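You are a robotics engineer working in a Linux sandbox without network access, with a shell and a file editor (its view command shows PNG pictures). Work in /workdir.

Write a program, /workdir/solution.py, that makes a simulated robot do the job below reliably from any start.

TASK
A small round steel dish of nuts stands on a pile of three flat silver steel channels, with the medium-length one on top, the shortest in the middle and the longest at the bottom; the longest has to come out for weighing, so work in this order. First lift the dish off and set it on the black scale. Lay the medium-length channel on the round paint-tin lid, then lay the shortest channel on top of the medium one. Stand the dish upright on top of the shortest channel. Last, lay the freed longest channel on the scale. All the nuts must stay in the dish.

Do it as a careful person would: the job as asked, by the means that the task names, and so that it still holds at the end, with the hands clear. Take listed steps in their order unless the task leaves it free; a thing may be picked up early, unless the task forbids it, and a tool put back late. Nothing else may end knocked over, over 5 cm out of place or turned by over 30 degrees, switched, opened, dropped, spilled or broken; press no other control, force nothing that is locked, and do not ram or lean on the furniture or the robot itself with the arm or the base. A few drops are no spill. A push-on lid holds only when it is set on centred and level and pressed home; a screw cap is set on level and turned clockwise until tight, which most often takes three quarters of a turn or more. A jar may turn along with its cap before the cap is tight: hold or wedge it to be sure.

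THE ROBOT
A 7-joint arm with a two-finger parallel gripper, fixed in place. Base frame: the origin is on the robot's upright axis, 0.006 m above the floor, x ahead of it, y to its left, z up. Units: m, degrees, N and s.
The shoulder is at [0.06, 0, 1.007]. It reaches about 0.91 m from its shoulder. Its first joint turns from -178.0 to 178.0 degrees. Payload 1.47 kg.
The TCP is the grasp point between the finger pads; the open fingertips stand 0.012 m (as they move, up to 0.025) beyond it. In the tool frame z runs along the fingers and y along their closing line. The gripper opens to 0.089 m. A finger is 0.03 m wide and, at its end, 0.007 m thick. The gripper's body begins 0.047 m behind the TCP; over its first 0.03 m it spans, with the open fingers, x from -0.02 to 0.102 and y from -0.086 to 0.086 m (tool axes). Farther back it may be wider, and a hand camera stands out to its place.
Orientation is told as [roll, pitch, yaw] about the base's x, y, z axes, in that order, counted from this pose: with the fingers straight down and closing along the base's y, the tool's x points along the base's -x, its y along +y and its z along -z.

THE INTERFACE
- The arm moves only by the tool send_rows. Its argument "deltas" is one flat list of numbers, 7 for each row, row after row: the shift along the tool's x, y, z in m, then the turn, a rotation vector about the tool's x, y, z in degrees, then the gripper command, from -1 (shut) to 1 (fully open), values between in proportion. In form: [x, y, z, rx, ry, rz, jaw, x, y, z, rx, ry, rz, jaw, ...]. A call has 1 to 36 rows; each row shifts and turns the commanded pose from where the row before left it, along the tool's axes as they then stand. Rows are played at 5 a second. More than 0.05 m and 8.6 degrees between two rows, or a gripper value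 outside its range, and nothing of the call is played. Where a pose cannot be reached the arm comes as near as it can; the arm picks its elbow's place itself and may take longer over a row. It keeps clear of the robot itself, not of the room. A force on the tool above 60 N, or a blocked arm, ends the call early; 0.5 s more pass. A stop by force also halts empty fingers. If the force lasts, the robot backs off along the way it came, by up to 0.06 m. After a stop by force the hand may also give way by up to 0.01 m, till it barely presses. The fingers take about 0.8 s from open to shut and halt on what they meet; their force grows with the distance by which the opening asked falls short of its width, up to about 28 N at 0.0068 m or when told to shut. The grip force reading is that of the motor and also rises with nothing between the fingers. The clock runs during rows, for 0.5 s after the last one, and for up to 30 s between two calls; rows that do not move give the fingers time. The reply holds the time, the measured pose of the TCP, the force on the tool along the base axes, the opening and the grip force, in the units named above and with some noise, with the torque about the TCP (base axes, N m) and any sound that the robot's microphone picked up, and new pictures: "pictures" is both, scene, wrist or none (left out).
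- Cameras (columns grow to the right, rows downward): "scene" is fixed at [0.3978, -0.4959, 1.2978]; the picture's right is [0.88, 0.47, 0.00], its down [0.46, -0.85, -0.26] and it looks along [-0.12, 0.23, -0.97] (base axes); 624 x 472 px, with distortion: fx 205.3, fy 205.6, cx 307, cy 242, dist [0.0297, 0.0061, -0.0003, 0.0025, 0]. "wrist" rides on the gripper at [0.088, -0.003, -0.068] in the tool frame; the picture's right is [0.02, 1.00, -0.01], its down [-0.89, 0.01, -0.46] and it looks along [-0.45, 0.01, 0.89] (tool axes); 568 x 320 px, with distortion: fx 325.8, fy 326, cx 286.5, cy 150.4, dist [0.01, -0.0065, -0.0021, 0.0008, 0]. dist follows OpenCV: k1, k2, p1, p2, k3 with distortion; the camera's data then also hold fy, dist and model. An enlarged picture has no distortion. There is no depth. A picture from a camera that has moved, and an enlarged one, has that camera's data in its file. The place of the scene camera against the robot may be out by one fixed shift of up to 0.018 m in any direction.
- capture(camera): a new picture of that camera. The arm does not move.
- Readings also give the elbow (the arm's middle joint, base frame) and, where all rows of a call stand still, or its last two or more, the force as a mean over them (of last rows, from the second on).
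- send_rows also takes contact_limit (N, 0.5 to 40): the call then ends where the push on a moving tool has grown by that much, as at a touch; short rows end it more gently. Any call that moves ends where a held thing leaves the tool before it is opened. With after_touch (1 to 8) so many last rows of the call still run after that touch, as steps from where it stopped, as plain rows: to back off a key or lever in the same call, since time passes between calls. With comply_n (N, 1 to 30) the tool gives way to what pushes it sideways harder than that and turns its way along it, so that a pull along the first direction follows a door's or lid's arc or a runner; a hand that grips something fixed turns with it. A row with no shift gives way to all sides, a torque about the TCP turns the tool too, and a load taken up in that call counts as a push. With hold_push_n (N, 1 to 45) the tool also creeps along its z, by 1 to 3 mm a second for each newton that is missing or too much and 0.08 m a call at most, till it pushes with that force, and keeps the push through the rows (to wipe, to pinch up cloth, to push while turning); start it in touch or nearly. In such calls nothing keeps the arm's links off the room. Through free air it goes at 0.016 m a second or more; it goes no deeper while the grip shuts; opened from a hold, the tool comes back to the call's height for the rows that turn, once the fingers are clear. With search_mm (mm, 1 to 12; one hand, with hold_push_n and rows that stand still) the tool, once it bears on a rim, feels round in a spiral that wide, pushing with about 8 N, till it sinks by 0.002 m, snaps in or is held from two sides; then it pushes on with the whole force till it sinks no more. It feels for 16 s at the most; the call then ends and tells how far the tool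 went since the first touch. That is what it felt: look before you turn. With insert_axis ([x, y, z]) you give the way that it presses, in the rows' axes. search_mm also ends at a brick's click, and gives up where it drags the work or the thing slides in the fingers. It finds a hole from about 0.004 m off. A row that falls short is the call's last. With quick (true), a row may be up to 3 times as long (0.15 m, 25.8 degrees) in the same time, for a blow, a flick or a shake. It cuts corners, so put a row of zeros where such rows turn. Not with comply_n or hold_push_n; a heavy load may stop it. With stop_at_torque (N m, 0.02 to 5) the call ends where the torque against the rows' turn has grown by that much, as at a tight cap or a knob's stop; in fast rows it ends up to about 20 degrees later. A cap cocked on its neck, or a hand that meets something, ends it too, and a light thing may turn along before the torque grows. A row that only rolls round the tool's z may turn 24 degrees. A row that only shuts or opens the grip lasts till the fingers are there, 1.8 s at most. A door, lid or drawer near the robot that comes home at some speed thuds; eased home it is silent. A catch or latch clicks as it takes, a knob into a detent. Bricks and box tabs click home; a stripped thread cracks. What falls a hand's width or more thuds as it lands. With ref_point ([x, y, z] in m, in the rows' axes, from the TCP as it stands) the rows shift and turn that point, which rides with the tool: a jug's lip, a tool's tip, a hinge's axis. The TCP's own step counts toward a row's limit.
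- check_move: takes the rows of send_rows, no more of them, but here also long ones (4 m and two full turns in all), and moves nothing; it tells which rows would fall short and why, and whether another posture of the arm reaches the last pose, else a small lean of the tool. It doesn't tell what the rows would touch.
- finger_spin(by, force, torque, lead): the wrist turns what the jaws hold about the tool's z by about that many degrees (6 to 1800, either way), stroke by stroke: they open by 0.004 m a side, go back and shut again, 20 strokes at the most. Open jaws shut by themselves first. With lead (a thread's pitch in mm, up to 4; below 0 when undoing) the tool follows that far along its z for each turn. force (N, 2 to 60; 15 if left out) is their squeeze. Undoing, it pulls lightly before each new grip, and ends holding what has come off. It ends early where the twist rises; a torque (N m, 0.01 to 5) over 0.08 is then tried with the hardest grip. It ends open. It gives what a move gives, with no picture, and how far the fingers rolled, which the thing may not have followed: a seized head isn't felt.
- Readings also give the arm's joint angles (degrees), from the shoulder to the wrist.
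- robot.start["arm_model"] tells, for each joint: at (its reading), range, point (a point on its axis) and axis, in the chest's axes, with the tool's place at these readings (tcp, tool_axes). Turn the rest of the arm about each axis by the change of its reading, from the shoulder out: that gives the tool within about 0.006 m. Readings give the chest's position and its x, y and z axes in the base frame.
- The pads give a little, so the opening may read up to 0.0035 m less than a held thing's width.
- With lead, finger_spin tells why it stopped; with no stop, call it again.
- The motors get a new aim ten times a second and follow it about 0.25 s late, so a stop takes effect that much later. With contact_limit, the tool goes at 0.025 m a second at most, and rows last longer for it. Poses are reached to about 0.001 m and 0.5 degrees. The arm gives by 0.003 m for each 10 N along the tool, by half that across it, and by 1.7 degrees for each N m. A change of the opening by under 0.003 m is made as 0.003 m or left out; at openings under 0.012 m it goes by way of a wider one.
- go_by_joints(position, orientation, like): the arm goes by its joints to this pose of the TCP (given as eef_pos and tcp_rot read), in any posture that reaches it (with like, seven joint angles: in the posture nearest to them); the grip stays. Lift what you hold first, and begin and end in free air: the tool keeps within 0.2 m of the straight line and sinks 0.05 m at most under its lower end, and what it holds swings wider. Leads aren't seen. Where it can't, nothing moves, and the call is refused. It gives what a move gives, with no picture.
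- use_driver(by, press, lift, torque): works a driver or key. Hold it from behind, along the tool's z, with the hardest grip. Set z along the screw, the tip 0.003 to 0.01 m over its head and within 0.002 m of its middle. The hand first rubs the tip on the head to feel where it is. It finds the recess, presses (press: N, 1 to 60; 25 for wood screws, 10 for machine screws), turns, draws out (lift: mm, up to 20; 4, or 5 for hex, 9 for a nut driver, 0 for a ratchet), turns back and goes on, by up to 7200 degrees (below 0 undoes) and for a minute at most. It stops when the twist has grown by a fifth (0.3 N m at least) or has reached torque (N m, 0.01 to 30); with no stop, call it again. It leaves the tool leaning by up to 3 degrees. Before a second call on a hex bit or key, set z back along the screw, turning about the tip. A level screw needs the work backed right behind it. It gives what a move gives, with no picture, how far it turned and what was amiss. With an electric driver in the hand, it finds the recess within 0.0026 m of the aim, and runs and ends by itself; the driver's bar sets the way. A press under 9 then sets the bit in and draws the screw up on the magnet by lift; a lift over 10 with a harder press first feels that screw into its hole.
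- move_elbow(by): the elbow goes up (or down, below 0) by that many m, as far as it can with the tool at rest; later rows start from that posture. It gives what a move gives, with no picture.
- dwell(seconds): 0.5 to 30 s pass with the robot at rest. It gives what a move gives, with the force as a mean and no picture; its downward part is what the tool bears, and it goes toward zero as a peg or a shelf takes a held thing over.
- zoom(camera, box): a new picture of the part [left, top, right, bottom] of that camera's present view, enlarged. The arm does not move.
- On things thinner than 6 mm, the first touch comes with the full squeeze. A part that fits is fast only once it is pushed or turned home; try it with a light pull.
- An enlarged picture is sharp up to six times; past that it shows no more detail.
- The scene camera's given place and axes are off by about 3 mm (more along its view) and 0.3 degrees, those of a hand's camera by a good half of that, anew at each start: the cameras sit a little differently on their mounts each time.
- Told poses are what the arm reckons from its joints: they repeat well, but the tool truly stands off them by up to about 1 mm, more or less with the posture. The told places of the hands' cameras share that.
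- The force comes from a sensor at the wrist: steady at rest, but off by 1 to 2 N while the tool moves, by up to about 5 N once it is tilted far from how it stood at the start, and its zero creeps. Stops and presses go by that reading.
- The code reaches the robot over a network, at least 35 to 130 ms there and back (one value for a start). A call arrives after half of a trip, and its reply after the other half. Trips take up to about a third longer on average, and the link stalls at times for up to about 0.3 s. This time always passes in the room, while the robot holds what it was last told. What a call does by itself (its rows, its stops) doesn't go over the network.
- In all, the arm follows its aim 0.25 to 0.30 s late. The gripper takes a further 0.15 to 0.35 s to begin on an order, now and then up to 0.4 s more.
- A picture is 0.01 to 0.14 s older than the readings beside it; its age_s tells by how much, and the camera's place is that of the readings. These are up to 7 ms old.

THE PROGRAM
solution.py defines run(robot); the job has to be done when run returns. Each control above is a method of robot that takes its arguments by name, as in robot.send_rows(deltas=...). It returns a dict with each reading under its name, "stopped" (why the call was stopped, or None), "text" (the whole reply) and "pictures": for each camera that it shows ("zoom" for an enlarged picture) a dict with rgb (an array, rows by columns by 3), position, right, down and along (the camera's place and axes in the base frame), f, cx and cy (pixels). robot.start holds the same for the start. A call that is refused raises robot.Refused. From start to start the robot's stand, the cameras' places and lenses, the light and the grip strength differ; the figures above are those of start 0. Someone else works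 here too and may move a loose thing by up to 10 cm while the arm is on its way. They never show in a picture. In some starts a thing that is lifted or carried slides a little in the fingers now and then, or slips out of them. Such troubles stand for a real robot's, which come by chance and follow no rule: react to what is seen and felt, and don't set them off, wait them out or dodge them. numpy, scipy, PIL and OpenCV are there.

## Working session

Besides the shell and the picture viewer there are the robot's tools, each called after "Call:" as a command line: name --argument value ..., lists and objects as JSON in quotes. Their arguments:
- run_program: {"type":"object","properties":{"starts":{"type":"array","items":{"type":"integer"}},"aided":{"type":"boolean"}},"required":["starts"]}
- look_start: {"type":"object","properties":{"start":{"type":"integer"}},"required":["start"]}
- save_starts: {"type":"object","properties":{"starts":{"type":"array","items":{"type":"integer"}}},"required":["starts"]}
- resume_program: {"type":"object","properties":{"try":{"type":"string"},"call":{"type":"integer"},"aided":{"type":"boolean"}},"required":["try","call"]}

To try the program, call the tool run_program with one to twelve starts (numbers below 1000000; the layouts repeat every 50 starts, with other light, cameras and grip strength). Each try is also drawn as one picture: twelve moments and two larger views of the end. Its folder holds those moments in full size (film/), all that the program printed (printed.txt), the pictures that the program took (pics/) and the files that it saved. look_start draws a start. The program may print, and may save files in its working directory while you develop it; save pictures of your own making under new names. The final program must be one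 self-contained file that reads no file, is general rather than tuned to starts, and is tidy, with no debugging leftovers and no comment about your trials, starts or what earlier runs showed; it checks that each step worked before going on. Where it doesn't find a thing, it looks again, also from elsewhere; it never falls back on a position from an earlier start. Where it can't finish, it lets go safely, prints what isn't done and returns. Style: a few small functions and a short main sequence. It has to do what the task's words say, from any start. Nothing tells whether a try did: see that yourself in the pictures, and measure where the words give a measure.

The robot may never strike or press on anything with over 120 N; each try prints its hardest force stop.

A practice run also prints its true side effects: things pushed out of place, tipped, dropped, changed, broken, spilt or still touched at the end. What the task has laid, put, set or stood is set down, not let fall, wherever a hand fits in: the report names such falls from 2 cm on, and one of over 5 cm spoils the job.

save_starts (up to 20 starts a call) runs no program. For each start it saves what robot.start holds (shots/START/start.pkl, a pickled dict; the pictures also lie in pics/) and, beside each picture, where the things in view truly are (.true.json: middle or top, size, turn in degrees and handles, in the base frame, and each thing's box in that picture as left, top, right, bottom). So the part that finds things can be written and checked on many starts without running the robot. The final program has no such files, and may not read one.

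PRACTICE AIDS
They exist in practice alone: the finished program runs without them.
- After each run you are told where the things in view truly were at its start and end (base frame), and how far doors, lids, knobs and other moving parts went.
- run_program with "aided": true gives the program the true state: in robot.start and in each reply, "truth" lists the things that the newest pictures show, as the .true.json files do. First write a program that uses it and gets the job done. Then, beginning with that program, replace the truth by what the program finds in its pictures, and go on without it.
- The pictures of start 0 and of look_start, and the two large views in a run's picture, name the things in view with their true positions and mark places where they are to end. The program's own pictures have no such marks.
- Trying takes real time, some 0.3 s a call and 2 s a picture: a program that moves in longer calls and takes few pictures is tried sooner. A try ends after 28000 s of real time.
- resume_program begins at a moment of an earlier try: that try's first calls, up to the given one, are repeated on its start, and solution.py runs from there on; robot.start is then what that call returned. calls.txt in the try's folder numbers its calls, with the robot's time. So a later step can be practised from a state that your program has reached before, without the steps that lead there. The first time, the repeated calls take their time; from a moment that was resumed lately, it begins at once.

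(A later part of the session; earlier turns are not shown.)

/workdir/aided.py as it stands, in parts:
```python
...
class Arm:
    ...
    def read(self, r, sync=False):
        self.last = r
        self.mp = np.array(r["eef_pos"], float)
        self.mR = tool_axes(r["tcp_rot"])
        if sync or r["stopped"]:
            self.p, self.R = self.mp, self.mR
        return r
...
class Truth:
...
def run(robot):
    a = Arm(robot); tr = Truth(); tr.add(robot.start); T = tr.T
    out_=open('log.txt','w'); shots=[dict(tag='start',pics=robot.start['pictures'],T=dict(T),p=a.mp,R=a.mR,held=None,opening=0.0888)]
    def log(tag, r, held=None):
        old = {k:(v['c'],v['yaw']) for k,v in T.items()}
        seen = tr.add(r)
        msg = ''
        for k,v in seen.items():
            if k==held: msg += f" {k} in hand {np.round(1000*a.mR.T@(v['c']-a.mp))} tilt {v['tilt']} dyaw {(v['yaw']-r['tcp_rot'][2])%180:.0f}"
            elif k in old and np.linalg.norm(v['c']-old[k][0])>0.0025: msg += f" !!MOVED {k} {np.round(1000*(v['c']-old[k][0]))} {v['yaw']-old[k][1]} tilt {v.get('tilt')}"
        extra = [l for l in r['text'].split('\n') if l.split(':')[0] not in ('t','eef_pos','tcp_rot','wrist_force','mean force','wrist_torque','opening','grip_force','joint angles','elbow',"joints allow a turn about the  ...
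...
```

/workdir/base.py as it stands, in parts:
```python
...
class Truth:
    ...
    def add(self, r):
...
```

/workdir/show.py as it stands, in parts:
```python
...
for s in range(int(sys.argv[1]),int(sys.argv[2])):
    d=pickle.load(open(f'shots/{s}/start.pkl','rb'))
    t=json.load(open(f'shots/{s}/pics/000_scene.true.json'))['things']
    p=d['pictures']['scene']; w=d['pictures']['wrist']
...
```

View /workdir/m.png

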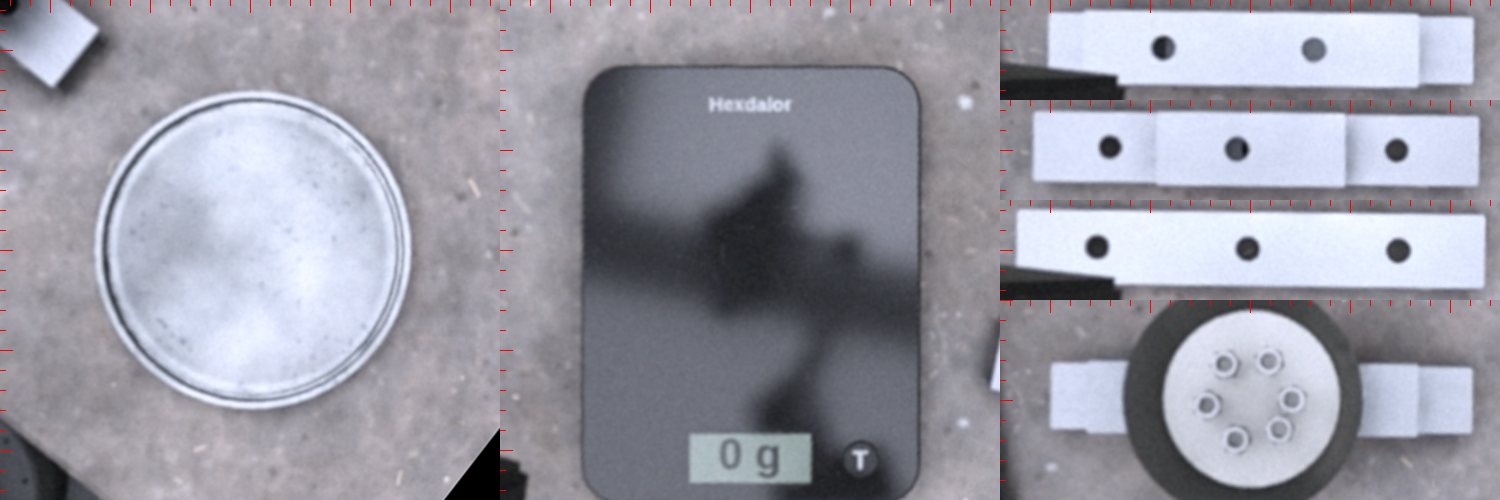

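```bash
cd /workdir; cat > vis.py <<'E'
import cv2
import numpy as np
from scipy import fft, ndimage
from scipy.optimize import least_squares
from scipy.spatial.transform import Rotation

def arc(x, y, radius, weight, bright_inside=True, start=0.0, sweep=360.0):
    n = max(12, int(np.radians(sweep) * radius / 0.003))
    a = np.radians(start + sweep * (np.arange(n) + 0.5) / n)
    out = np.c_[np.cos(a), np.sin(a)]
    return np.c_[[x, y] + radius * out, -out if bright_inside else out, np.full(n, weight / n)]

def box(y, length, width, weights, bright_inside=True, corner=0.002):
    rows = []
    for normal, reach, span, weight in (([0, 1], width, length, weights[0]), ([1, 0], length, width, weights[1])):
        along = np.linspace(corner - span / 2, span / 2 - corner, int(span / 0.003))
        for out in (np.array(normal), -np.array(normal)):
            for t in along:
                rows.append([*([0, y] + out * reach / 2 + t * out[::-1]), *(-out if bright_inside else out), weight / 2 / len(along)])
    return np.array(rows)

def channel(length, holes):
    return np.vstack([box(0, length, 0.037, (0.35, 0.35))] + [arc(x, 0, 0.006, 0.3 / len(holes), False) for x in holes])

SH = dict(
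    M=channel(0.167, (-0.0442, 0.0312)), S=channel(0.094, (-0.007,)), L=channel(0.233, (-0.0767, -0.0015, 0.0738)),
    dish=arc(0, 0, 0.0437, 1.0),
    lid=np.vstack([arc(0, 0, 0.0792, 0.5), arc(0, 0, 0.0763, 0.25, False), arc(0, 0, 0.0735, 0.25)]),
    scale=np.vstack([box(-0.018, 0.170, 0.220, (0.35, 0.35), False, 0.02), box(-0.1042, 0.061, 0.0245, (0.2, 0.1))]))

class View:
    def __init__(self, pic, hidden=()):
        self.pic = pic
        self.image = np.log(cv2.GaussianBlur(pic['rgb'] @ np.float32([0, 0.3, 0.7]), (0, 0), 0.6) + 20)
        mask = np.zeros(self.image.shape, np.uint8)
        for body in hidden:
            cv2.fillConvexPoly(mask, cv2.convexHull(self.project(body).astype(np.int32)), 1)
        self.image[mask > 0] = np.nan
    def project(self, P):
        pic = self.pic
        c = (P - pic['position']) @ np.array([pic['right'], pic['down'], pic['along']]).T
        x, y = np.moveaxis(c[..., :2] / np.maximum(c[..., 2:], 1e-3), -1, 0)
        k1, k2, p1, p2, k3 = pic.get('dist', np.zeros(5))
        near = x * x + y * y < 4
        r = (x * x + y * y) * near
        g = 1 + r * (k1 + r * (k2 + r * k3)) + 2 * (p1 * y + p2 * x) * near
        return np.stack([pic['f'] * (x * g + p2 * r) + pic['cx'], pic.get('fy', pic['f']) * (y * g + p1 * r) + pic['cy']], -1)
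    def sample(self, P):
        u, v = np.moveaxis(self.project(P), -1, 0)
        return ndimage.map_coordinates(self.image, [v, u], order=1, cval=np.nan)

def posed(shape, pose):
    axes = Rotation.from_euler('xyz', pose[3:6]).as_matrix()[:, :2].T
    return pose[:3] + pose[6] * shape[:, :2] @ axes, shape[:, 2:4] @ axes

def candidates(views, shape, centre, span, yaws, count=4, res=0.002):
    n = fft.next_fast_len(int(2 * (span + 0.13) / res))
    axis = (np.arange(2 * n) - n) * res / 2
    x, y = np.meshgrid(axis, axis, indexing='ij')
    field = 0
    for view in views:
        top = ndimage.gaussian_filter(view.sample(centre + np.dstack([x, y, 0 * x])), 1.0, truncate=2)[::2, ::2]
        gx, gy = np.nan_to_num(np.gradient(top))
        field = field + (gx + 1j * gy) / (np.hypot(gx, gy) + 0.04)
    spectrum = fft.fft2(ndimage.gaussian_filter(field, 0.7).astype(np.complex64))
    best, turn = np.full((n, n), -np.inf), np.zeros((n, n))
    for yaw in yaws:
        P, N = posed(shape, np.array([0, 0, 0, 0, 0, yaw, 1]))
        kernel = np.zeros((n, n), np.complex64)
        np.add.at(kernel, tuple(np.rint(P[:, :2] / res).astype(int).T), shape[:, 4] * (N[:, 0] + 1j * N[:, 1]))
        score = fft.ifft2(spectrum * fft.fft2(kernel).conj()).real
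        turn[score > best] = yaw
        best = np.maximum(best, score)
    x, y = x[::2, ::2], y[::2, ::2]
    peaks = (best == ndimage.maximum_filter(best, 15)) & (np.hypot(x, y) < span)
    order = np.argsort(-best[peaks])[:count]
    return [np.array([centre[0] + dx, centre[1] + dy, centre[2], 0, 0, yaw, 1]) for dx, dy, yaw in np.c_[x[peaks], y[peaks], turn[peaks]][order]], best[peaks][order]/len(views)

def contrast(view, P, N, shifts):
    half = max(0.0009, 0.9 * np.linalg.norm(P[0] - view.pic['position']) / view.pic['f'])
    at = P[:, None] + shifts[:, None] * N[:, None]
    return view.sample(at + half * N[:, None]) - view.sample(at - half * N[:, None])

LOOSE = np.array([0.05, 0.05, 0.015, 0.04, 0.04, 0.5, 0.03])
FLAT = np.array([0.05, 0.05, 0.001, 0.005, 0.005, 0.5, 0.02])
def refine(views, shape, start, slack=LOOSE):
    pose = start
    for reach in (0.006, 0.004, 0.002, 0.0015):
        P, N = posed(shape, pose)
        shifts = np.linspace(-reach, reach, 25)
        found = []
        for view in views:
            c = np.nan_to_num(contrast(view, P, N, shifts))
            k = (c * (1 - 0.3 * (shifts / reach) ** 2)).argmax(1)
            w = shape[:, 4] * np.tanh(c.max(1).clip(0) / 0.1) * (k % 24 > 0)
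            ray = P + shifts[k, None] * N - view.pic['position']
            found.append((view.pic['position'], ray / ray[:, 2:], w))
        def residual(step):
            Q, _ = posed(shape, start + step * slack)
            out = [step]
            for eye, ray, w in found:
                miss = ((eye + ray * (Q[:, 2:] - eye[2]) - Q) * N).sum(1) / (reach / 3)
                out.append(np.sqrt(60 * w) * miss / (1 + miss ** 2) ** 0.35)
            return np.concatenate(out)
        pose = start + slack * least_squares(residual, (pose - start) / slack, max_nfev=12).x
    c = np.concatenate([contrast(view, *posed(shape, pose), np.zeros(1))[:, 0] for view in views])
    w = np.tile(shape[:, 4], len(views)) * np.isfinite(c) / len(views)
    return np.nansum(w * np.tanh(c / 0.06)) / max(w.sum(), 0.3), pose, w.sum()

def fingers(p, R, opening):
    out = []
    for s in (-1, 1):
        pts = [[x, s * (opening / 2 + y), z] for x in (-0.018, 0.018) for y, z in ((-0.003, 0.027), (0.012, 0.027), (-0.003, -0.047), (0.05, -0.047), (0.03,-0.01))]
        out.append(p + np.array(pts) @ R.T)
    return out
DZ = dict(M=.008, S=.008, L=.008, dish=-0.0105, lid=0.003, scale=0)
def true_pose(t, n):
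    return np.array([*(t['c'] + [0, 0, DZ[n]]), 0, 0, np.radians(t['yaw']), 1])
def yaws(n): return [0] if n in ('dish','lid') else np.radians(np.arange(0,360,3))
E
cat > t_scene.py <<'E'
from vis import *
import pickle,json,time,sys
from base import Truth
H=dict(dish=0.052,lid=0.007,scale=0.018)
for s in eval(sys.argv[1]):
    d=pickle.load(open(f'shots/{s}/start.pkl','rb')); tr=Truth(); tr.add({'truth':json.load(open(f'shots/{s}/pics/000_scene.true.json'))['things']})
    v=View(d['pictures']['scene']); o=f'{s:3d}'; t0=time.time()
    for n in H:
        c,sc=candidates([v],SH[n],np.array([0.06,0,0.76+H[n]]),0.95,yaws(n)[::2],res=0.003)
        f=[refine([v],SH[n],p,FLAT) for p in c]
        tp=true_pose(tr.T[n],n); ok=[np.linalg.norm(p[1][:2]-tp[:2])<0.04 for p in f]
        k=ok.index(True) if any(ok) else -1
        o+=f' | {n} rank {k} c {sc[k]:.2f}/{max([x for x,g in zip(sc,ok) if not g],default=0):.2f} f {f[k][0]:.2f}/{max([x[0] for x,g in zip(f,ok) if not g],default=0):.2f} {np.round(1000*(f[k][1]-tp)[:2]).astype(int)}'
    print(o,round(time.time()-t0,1))
E
python3 t_scene.py "range(20)"
```

```text
  0 | dish rank 0 c 0.84/0.41 f 1.00/0.63 [-6 -6] | lid rank 0 c 0.28/0.15 f 0.15/0.25 [-2 -1] | scale rank 0 c 0.54/0.44 f 0.74/0.63 [-12 -12] 1.5
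  1 | dish rank 0 c 0.86/0.48 f 1.00/0.75 [3 5] | lid rank 0 c 0.18/0.15 f 0.18/0.29 [7 6] | scale rank 0 c 0.68/0.35 f 1.00/0.56 [-4 -1] 1.4
  2 | dish rank 0 c 0.80/0.45 f 1.00/0.77 [-12  -9] | lid rank 0 c 0.26/0.14 f 0.28/0.30 [-4 -5] | scale rank 0 c 0.63/0.55 f 0.85/0.76 [-21 -14] 1.4
  3 | dish rank 0 c 0.84/0.51 f 1.00/0.75 [ 8 -3] | lid rank 0 c 0.22/0.16 f 0.33/0.28 [ 8 -2] | scale rank 0 c 0.62/0.38 f 0.93/0.59 [ 7 -7] 1.5
  4 | dish rank 0 c 0.83/0.45 f 1.00/0.63 [ -5 -11] | lid rank 0 c 0.28/0.15 f 0.09/0.25 [ 2 -3] | scale rank 0 c 0.57/0.48 f 0.84/0.78 [-13 -20] 1.5
  5 | dish rank 0 c 0.85/0.45 f 1.00/0.75 [-6  7] | lid rank 0 c 0.23/0.15 f 0.49/0.23 [-7  7] | scale rank 0 c 0.53/0.41 f 0.97/0.71 [-7  3] 1.3
  6 | dish rank 0 c 0.84/0.41 f 1.00/0.63 [-6  4] | lid rank 0 c 0.22/0.17 f 0.71/0.27 [-6  3] | scale rank 0 c 0.45/0.38 f 0.65/0.50 [-6  4] 1.5
  7 | dish rank 0 c 0.83/0.41 f 1.00/0.65 [-5 -4] | lid rank 0 c 0.24/0.16 f 0.42/0.26 [-5 -3] | scale rank 0 c 0.60/0.59 f 0.84/0.91 [-7 -5] 1.5
  8 | dish rank 0 c 0.83/0.42 f 1.00/0.63 [-2 -8] | lid rank 0 c 0.24/0.17 f 0.18/0.28 [ 6 -2] | scale rank 0 c 0.63/0.53 f 0.65/0.75 [ -7 -13] 1.3
  9 | dish rank 0 c 0.83/0.43 f 1.00/0.63 [-5  6] | lid rank 0 c 0.22/0.20 f 0.55/0.31 [-4  7] | scale rank 0 c 0.64/0.52 f 0.99/0.73 [-9  1] 1.5
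 10 | dish rank 0 c 0.76/0.47 f 1.00/0.72 [-14  -7] | lid rank -1 c 0.13/0.17 f 0.22/0.28 [ 18 221] | scale rank 0 c 0.71/0.62 f 1.00/0.79 [-23 -13] 1.5
 11 | dish rank 0 c 0.86/0.42 f 1.00/0.61 [3 0] | lid rank 0 c 0.26/0.21 f 0.42/0.32 [5 4] | scale rank 0 c 0.59/0.31 f 0.99/0.39 [ 0 -5] 1.4
 12 | dish rank 0 c 0.83/0.41 f 1.00/0.81 [ 1 -6] | lid rank 0 c 0.26/0.16 f 0.16/0.26 [ 7 -3] | scale rank 0 c 0.61/0.32 f 0.68/0.43 [ -5 -10] 1.5
 13 | dish rank 0 c 0.84/0.38 f 1.00/0.62 [ -3 -10] | lid rank -1 c 0.12/0.15 f 0.22/0.26 [ 242 1395] | scale rank 0 c 0.65/0.54 f 0.68/0.78 [ -7 -15] 1.4
 14 | dish rank 0 c 0.85/0.50 f 1.00/0.82 [-8 -1] | lid rank 0 c 0.23/0.16 f 0.16/0.27 [-5  5] | scale rank 0 c 0.65/0.52 f 0.94/0.77 [-12  -7] 1.4
 15 | dish rank 0 c 0.81/0.40 f 1.00/0.61 [-7  3] | lid rank 0 c 0.30/0.15 f 0.27/0.26 [0 8] | scale rank 0 c 0.63/0.52 f 0.65/0.69 [-13   0] 1.4
 16 | dish rank 0 c 0.84/0.39 f 1.00/0.62 [-12   0] | lid rank 0 c 0.29/0.16 f 0.41/0.25 [-12   2] | scale rank 0 c 0.51/0.40 f 0.63/0.73 [-13  -3] 1.4
 17 | dish rank 0 c 0.84/0.48 f 1.00/0.71 [1 7] | lid rank 0 c 0.24/0.16 f 0.43/0.27 [4 9] | scale rank 0 c 0.58/0.45 f 0.69/0.74 [-1  6] 1.3
 18 | dish rank 0 c 0.86/0.41 f 1.00/0.63 [-4  7] | lid rank 0 c 0.25/0.19 f 0.39/0.34 [-3  9] | scale rank 0 c 0.66/0.49 f 0.68/0.63 [-6  6] 1.4
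 19 | dish rank 0 c 0.70/0.46 f 0.92/0.76 [-24   0] | lid rank 2 c 0.13/0.17 f 0.01/0.32 [-13   8] | scale rank 0 c 0.65/0.55 f 0.65/0.77 [-30  -5] 1.4
```

```bash
cd /workdir; python3 - <<'E'
s=open('vis.py').read()
s=s.replace("field = field + (gx + 1j * gy) / (np.hypot(gx, gy) + 0.04)","field = field + (gx + 1j * gy) ** 2 / (gx ** 2 + gy ** 2 + 0.03 ** 2)")
s=s.replace("shape[:, 4] * (N[:, 0] + 1j * N[:, 1]))","shape[:, 4] * (N[:, 0] + 1j * N[:, 1]) ** 2)")
open('vis.py','w').write(s)
E
python3 t_scene.py "range(20)" | cut -c1-170
cat > t_wrist.py <<'E'
from vis import *
import pickle,time,sys
for s in (2,3,4,5,6,8,9,10):
    S=pickle.load(open(f'runs/006_start{s}/shots.pkl','rb'))
    o=f'{s:2d}'
    for i,n in ((1,'lid'),(2,'scale'),(3,'dish'),(12,'M'),(20,'M'),(21,'S'),(29,'S'),(39,'L')):
        sh=S[i]; tp=true_pose(sh['T'][n],n); v=View(sh['pics']['wrist'],fingers(sh['p'],sh['R'],sh['opening']))
        c,sc=candidates([v],SH[n],tp[:3]+[0.01,0.01,0.003],0.13,yaws(n))
        f=[refine([v],SH[n],p) for p in c]
        ok=[np.linalg.norm(p[1][:2]-tp[:2])<0.012 for p in f]; k=ok.index(True) if any(ok) else -1
        o+=f'|{n} r{k} {f[k][0]:.2f}/{max([x[0] for x,g in zip(f,ok) if not g],default=0):.2f} {np.round(1000*(f[k][1]-tp)[:3]).astype(int)}'
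        if n in 'MSL': o+=f'{(np.degrees(f[k][1][5]-tp[5])+90)%360-90:.0f}'
    print(o)
E
python3 t_wrist.py
```

```text
  0 | dish rank 0 c 0.95/0.43 f 1.00/0.42 [-6 -6] | lid rank 0 c 0.72/0.46 f 0.15/0.02 [-2 -1] | scale rank 0 c 0.63/0.36 f 0.74/0.01 [-12 -12] 1.5
  1 | dish rank 0 c 0.95/0.56 f 1.00/0.34 [3 5] | lid rank 0 c 0.58/0.47 f 0.03/0.10 [12  8] | scale rank 0 c 0.77/0.38 f 1.00/0.13 [-4 -1] 1.4
  2 | dish rank 0 c 0.90/0.58 f 1.00/-0.34 [-12  -9] | lid rank 0 c 0.69/0.42 f 0.28/-0.06 [-4 -5] | scale rank 0 c 0.69/0.59 f 0.83/0.76 [-21 -14] 1.4
  3 | dish rank 0 c 0.95/0.57 f 1.00/-0.18 [ 8 -3] | lid rank 0 c 0.62/0.40 f 0.33/-0.20 [ 8 -2] | scale rank 0 c 0.75/0.38 f 0.93/0.05 [ 7 -7] 1.5
  4 | dish rank 0 c 0.91/0.39 f 1.00/0.38 [ -5 -11] | lid rank 0 c 0.73/0.31 f 0.09/0.19 [ 2 -3] | scale rank 0 c 0.67/0.59 f 0.57/0.78 [ -9 -18] 1.5
  5 | dish rank 0 c 0.95/0.57 f 1.00/0.75 [-6  7] | lid rank 0 c 0.62/0.47 f 0.49/0.13 [-7  7] | scale rank 0 c 0.72/0.37 f 0.97/0.46 [-7  3] 1.4
  6 | dish rank 0 c 0.93/0.45 f 1.00/0.57 [-6  4] | lid rank 0 c 0.65/0.36 f 0.71/0.10 [-6  3] | scale rank 0 c 0.78/0.61 f 0.65/0.44 [-6  5] 1.5
  7 | dish rank 0 c 0.94/0.61 f 1.00/-0.58 [-5 -4] | lid rank 0 c 0.54/0.44 f 0.41/0.19 [-5 -3] | scale rank 0 c 0.77/0.66 f 0.80/0.78 [-6 -4] 1.4
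  8 | dish rank 0 c 0.92/0.44 f 1.00/0.30 [-2 -8] | lid rank 0 c 0.65/0.35 f 0.18/0.06 [ 6 -2] | scale rank 0 c 0.74/0.62 f 0.65/0.75 [ -7 -12] 1.3
  9 | dish rank 0 c 0.93/0.55 f 1.00/0.33 [-5  6] | lid rank 0 c 0.59/0.44 f 0.52/0.31 [-4  7] | scale rank 0 c 0.78/0.59 f 0.99/0.73 [-8  1] 1.4
 10 | dish rank 0 c 0.82/0.51 f 1.00/0.56 [-14  -7] | lid rank 0 c 0.68/0.38 f -0.01/-0.11 [-13   1] | scale rank 0 c 0.77/0.67 f 1.00/0.79 [-23 -13] 1.4
 11 | dish rank 0 c 0.95/0.56 f 1.00/-0.30 [3 0] | lid rank 0 c 0.65/0.44 f 0.42/0.32 [5 4] | scale rank 0 c 0.72/0.39 f 0.99/0.07 [ 0 -5] 1.3
 12 | dish rank 0 c 0.93/0.53 f 1.00/0.40 [ 1 -6] | lid rank 0 c 0.67/0.36 f 0.16/-0.10 [ 7 -3] | scale rank 0 c 0.75/0.37 f 0.66/0.01 [-4 -9] 1.5
 13 | dish rank 0 c 0.93/0.53 f 1.00/0.33 [ -3 -10] | lid rank -1 c 0.31/0.34 f 0.18/0.18 [-168  660] | scale rank 0 c 0.76/0.39 f 0.67/0.05 [ -7 -15] 1.4
 14 | dish rank 0 c 0.95/0.57 f 1.00/-0.33 [-8 -1] | lid rank 0 c 0.60/0.42 f 0.16/-0.18 [-5  5] | scale rank 0 c 0.77/0.60 f 0.94/0.77 [-12  -7] 1.4
 15 | dish rank 0 c 0.91/0.58 f 1.00/-0.27 [-7  3] | lid rank 0 c 0.75/0.36 f 0.28/-0.07 [0 8] | scale rank 0 c 0.79/0.67 f 0.65/0.42 [-13   0] 1.4
 16 | dish rank 0 c 0.95/0.56 f 1.00/0.13 [-12   0] | lid rank 0 c 0.71/0.44 f 0.41/0.04 [-12   2] | scale rank 0 c 0.75/0.63 f 0.63/0.48 [-13  -3] 1.4
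 17 | dish rank 0 c 0.94/0.44 f 1.00/0.70 [1 7] | lid rank 0 c 0.65/0.36 f 0.43/-0.00 [4 9] | scale rank 0 c 0.77/0.36 f 0.67/0.04 [0 7] 1.3
 18 | dish rank 0 c 0.96/0.57 f 1.00/-0.17 [-4  7] | lid rank 0 c 0.59/0.44 f 0.39/0.34 [-3  9] | scale rank 0 c 0.80/0.65 f 0.68/0.60 [-6  7] 1.5
 19 | dish rank 0 c 0.81/0.54 f 0.92/0.09 [-24   0] | lid rank 0 c 0.43/0.34 f 0.02/0.32 [-13   8] | scale rank 0 c 0.72/0.38 f 0.90/0.29 [-31 -10] 1.4
 2|lid r0 0.22/0.07 [ 3 -3  5]|scale r0 1.00/0.69 [ 3 -3  3]|dish r0 1.00/0.43 [ 2 -4  6]|M r-1 0.44/0.79 [58 46  7]-0|M r0 0.95/0.36 [4 1 3]1|S r0 0.95/0.83 [ 2 -3  2]-0|S r0 0.96/0.55 [4 2 2]-0|L r0 1.00/0.58 [ 3 -4  3]-0
 3|lid r0 0.82/0.09 [-1 -2  5]|scale r0 1.00/0.70 [ 0 -2  4]|dish r0 1.00/0.30 [ 0 -2  7]|M r0 0.89/0.54 [ 0 -1  3]-1|M r0 1.00/0.44 [ 1 -1  3]-1|S r1 0.94/0.83 [ 0 -1  4]-1|S r0 0.95/0.52 [2 0 1]0|L r0 1.00/0.65 [ 0 -1  4]-1
 4|lid r0 0.50/0.05 [0 0 5]|scale r0 0.96/0.66 [ 0 -1  2]|dish r0 1.00/0.40 [-1  0  5]|M r-1 0.36/0.75 [-37  56   3]90|M r0 0.96/0.44 [ 0 -1  2]0|S r2 0.77/0.83 [-1  0  5]-0|S r0 0.86/0.47 [-1  0  1]0|L r0 1.00/0.68 [0 0 3]-0
 5|lid r0 0.06/0.05 [-4  0  7]|scale r0 1.00/0.69 [-1 -2  1]|dish r0 1.00/0.36 [-3 -2  4]|M r0 0.88/0.50 [-2 -1  1]0|M r0 0.99/0.42 [ 0 -2  2]1|S r0 0.95/0.83 [-2 -2  1]-0|S r0 0.98/0.61 [ 1 -2  1]1|L r0 1.00/0.61 [-2 -2  1]0
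 6|lid r0 0.51/0.05 [ 0 -4  8]|scale r0 1.00/0.73 [ 1 -3  3]|dish r0 1.00/0.34 [ 0 -3  4]|M r0 0.80/0.45 [10  6  4]180|M r0 1.00/0.46 [ 3 -2  2]0|S r1 0.88/0.83 [ 1 -2  3]-0|S r0 0.93/0.48 [ 3 -1  2]0|L r0 1.00/0.60 [ 0 -2  3]-0
 8|lid r0 0.05/0.06 [-2  4  3]|scale r0 1.00/0.43 [ 0 -2 -2]|dish r0 1.00/0.36 [-1 -1  3]|M r0 0.87/0.49 [ 1 -1 -4]1|M r0 0.94/0.37 [ 2  2 -2]0|S r1 0.95/0.82 [ 0 -1 -3]0|S r0 0.97/0.52 [ 1  1 -5]0|L r0 1.00/0.64 [3 1 0]180
 9|lid r0 0.80/0.06 [-1 -1  3]|scale r0 0.99/0.71 [ 1 -3  1]|dish r0 1.00/0.31 [-1 -2  5]|M r0 0.77/0.47 [10  7  6]180|M r0 0.91/0.41 [1 0 1]-1|S r2 0.88/0.83 [ 0 -2  2]-0|S r0 0.89/0.39 [1 1 0]-1|L r0 1.00/0.63 [ 0 -2  2]-0
10|lid r0 0.72/0.09 [-1 -2  1]|scale r0 1.00/0.71 [ 0 -4  1]|dish r0 1.00/0.41 [-2 -3  2]|M r0 0.81/0.46 [9 5 1]180|M r0 0.99/0.37 [2 0 0]-1|S r0 0.95/0.83 [-1 -3  1]-0|S r0 1.00/0.54 [ 2  0 -3]-0|L r0 1.00/0.53 [-1 -3  1]-0
```

```bash
cd /workdir; cat > t.py <<'E'
from rect import *
rows=[[],[]]
for s in (2,3,4,5,6,8):
    S=pickle.load(open(f'runs/006_start{s}/shots.pkl','rb'))
    for r,i in zip(rows,(1,19)):
        t=S[i]['T']['lid']; r.append(top(S[i]['pics']['wrist'],t['c'],t['c'][2]+0.003,0,0.09,0.09,0.0006))
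cv2.imwrite('m.png',np.vstack([np.hstack(r) for r in rows])[...,::-1])
E
python3 t.py
```

```text
(no output)
```

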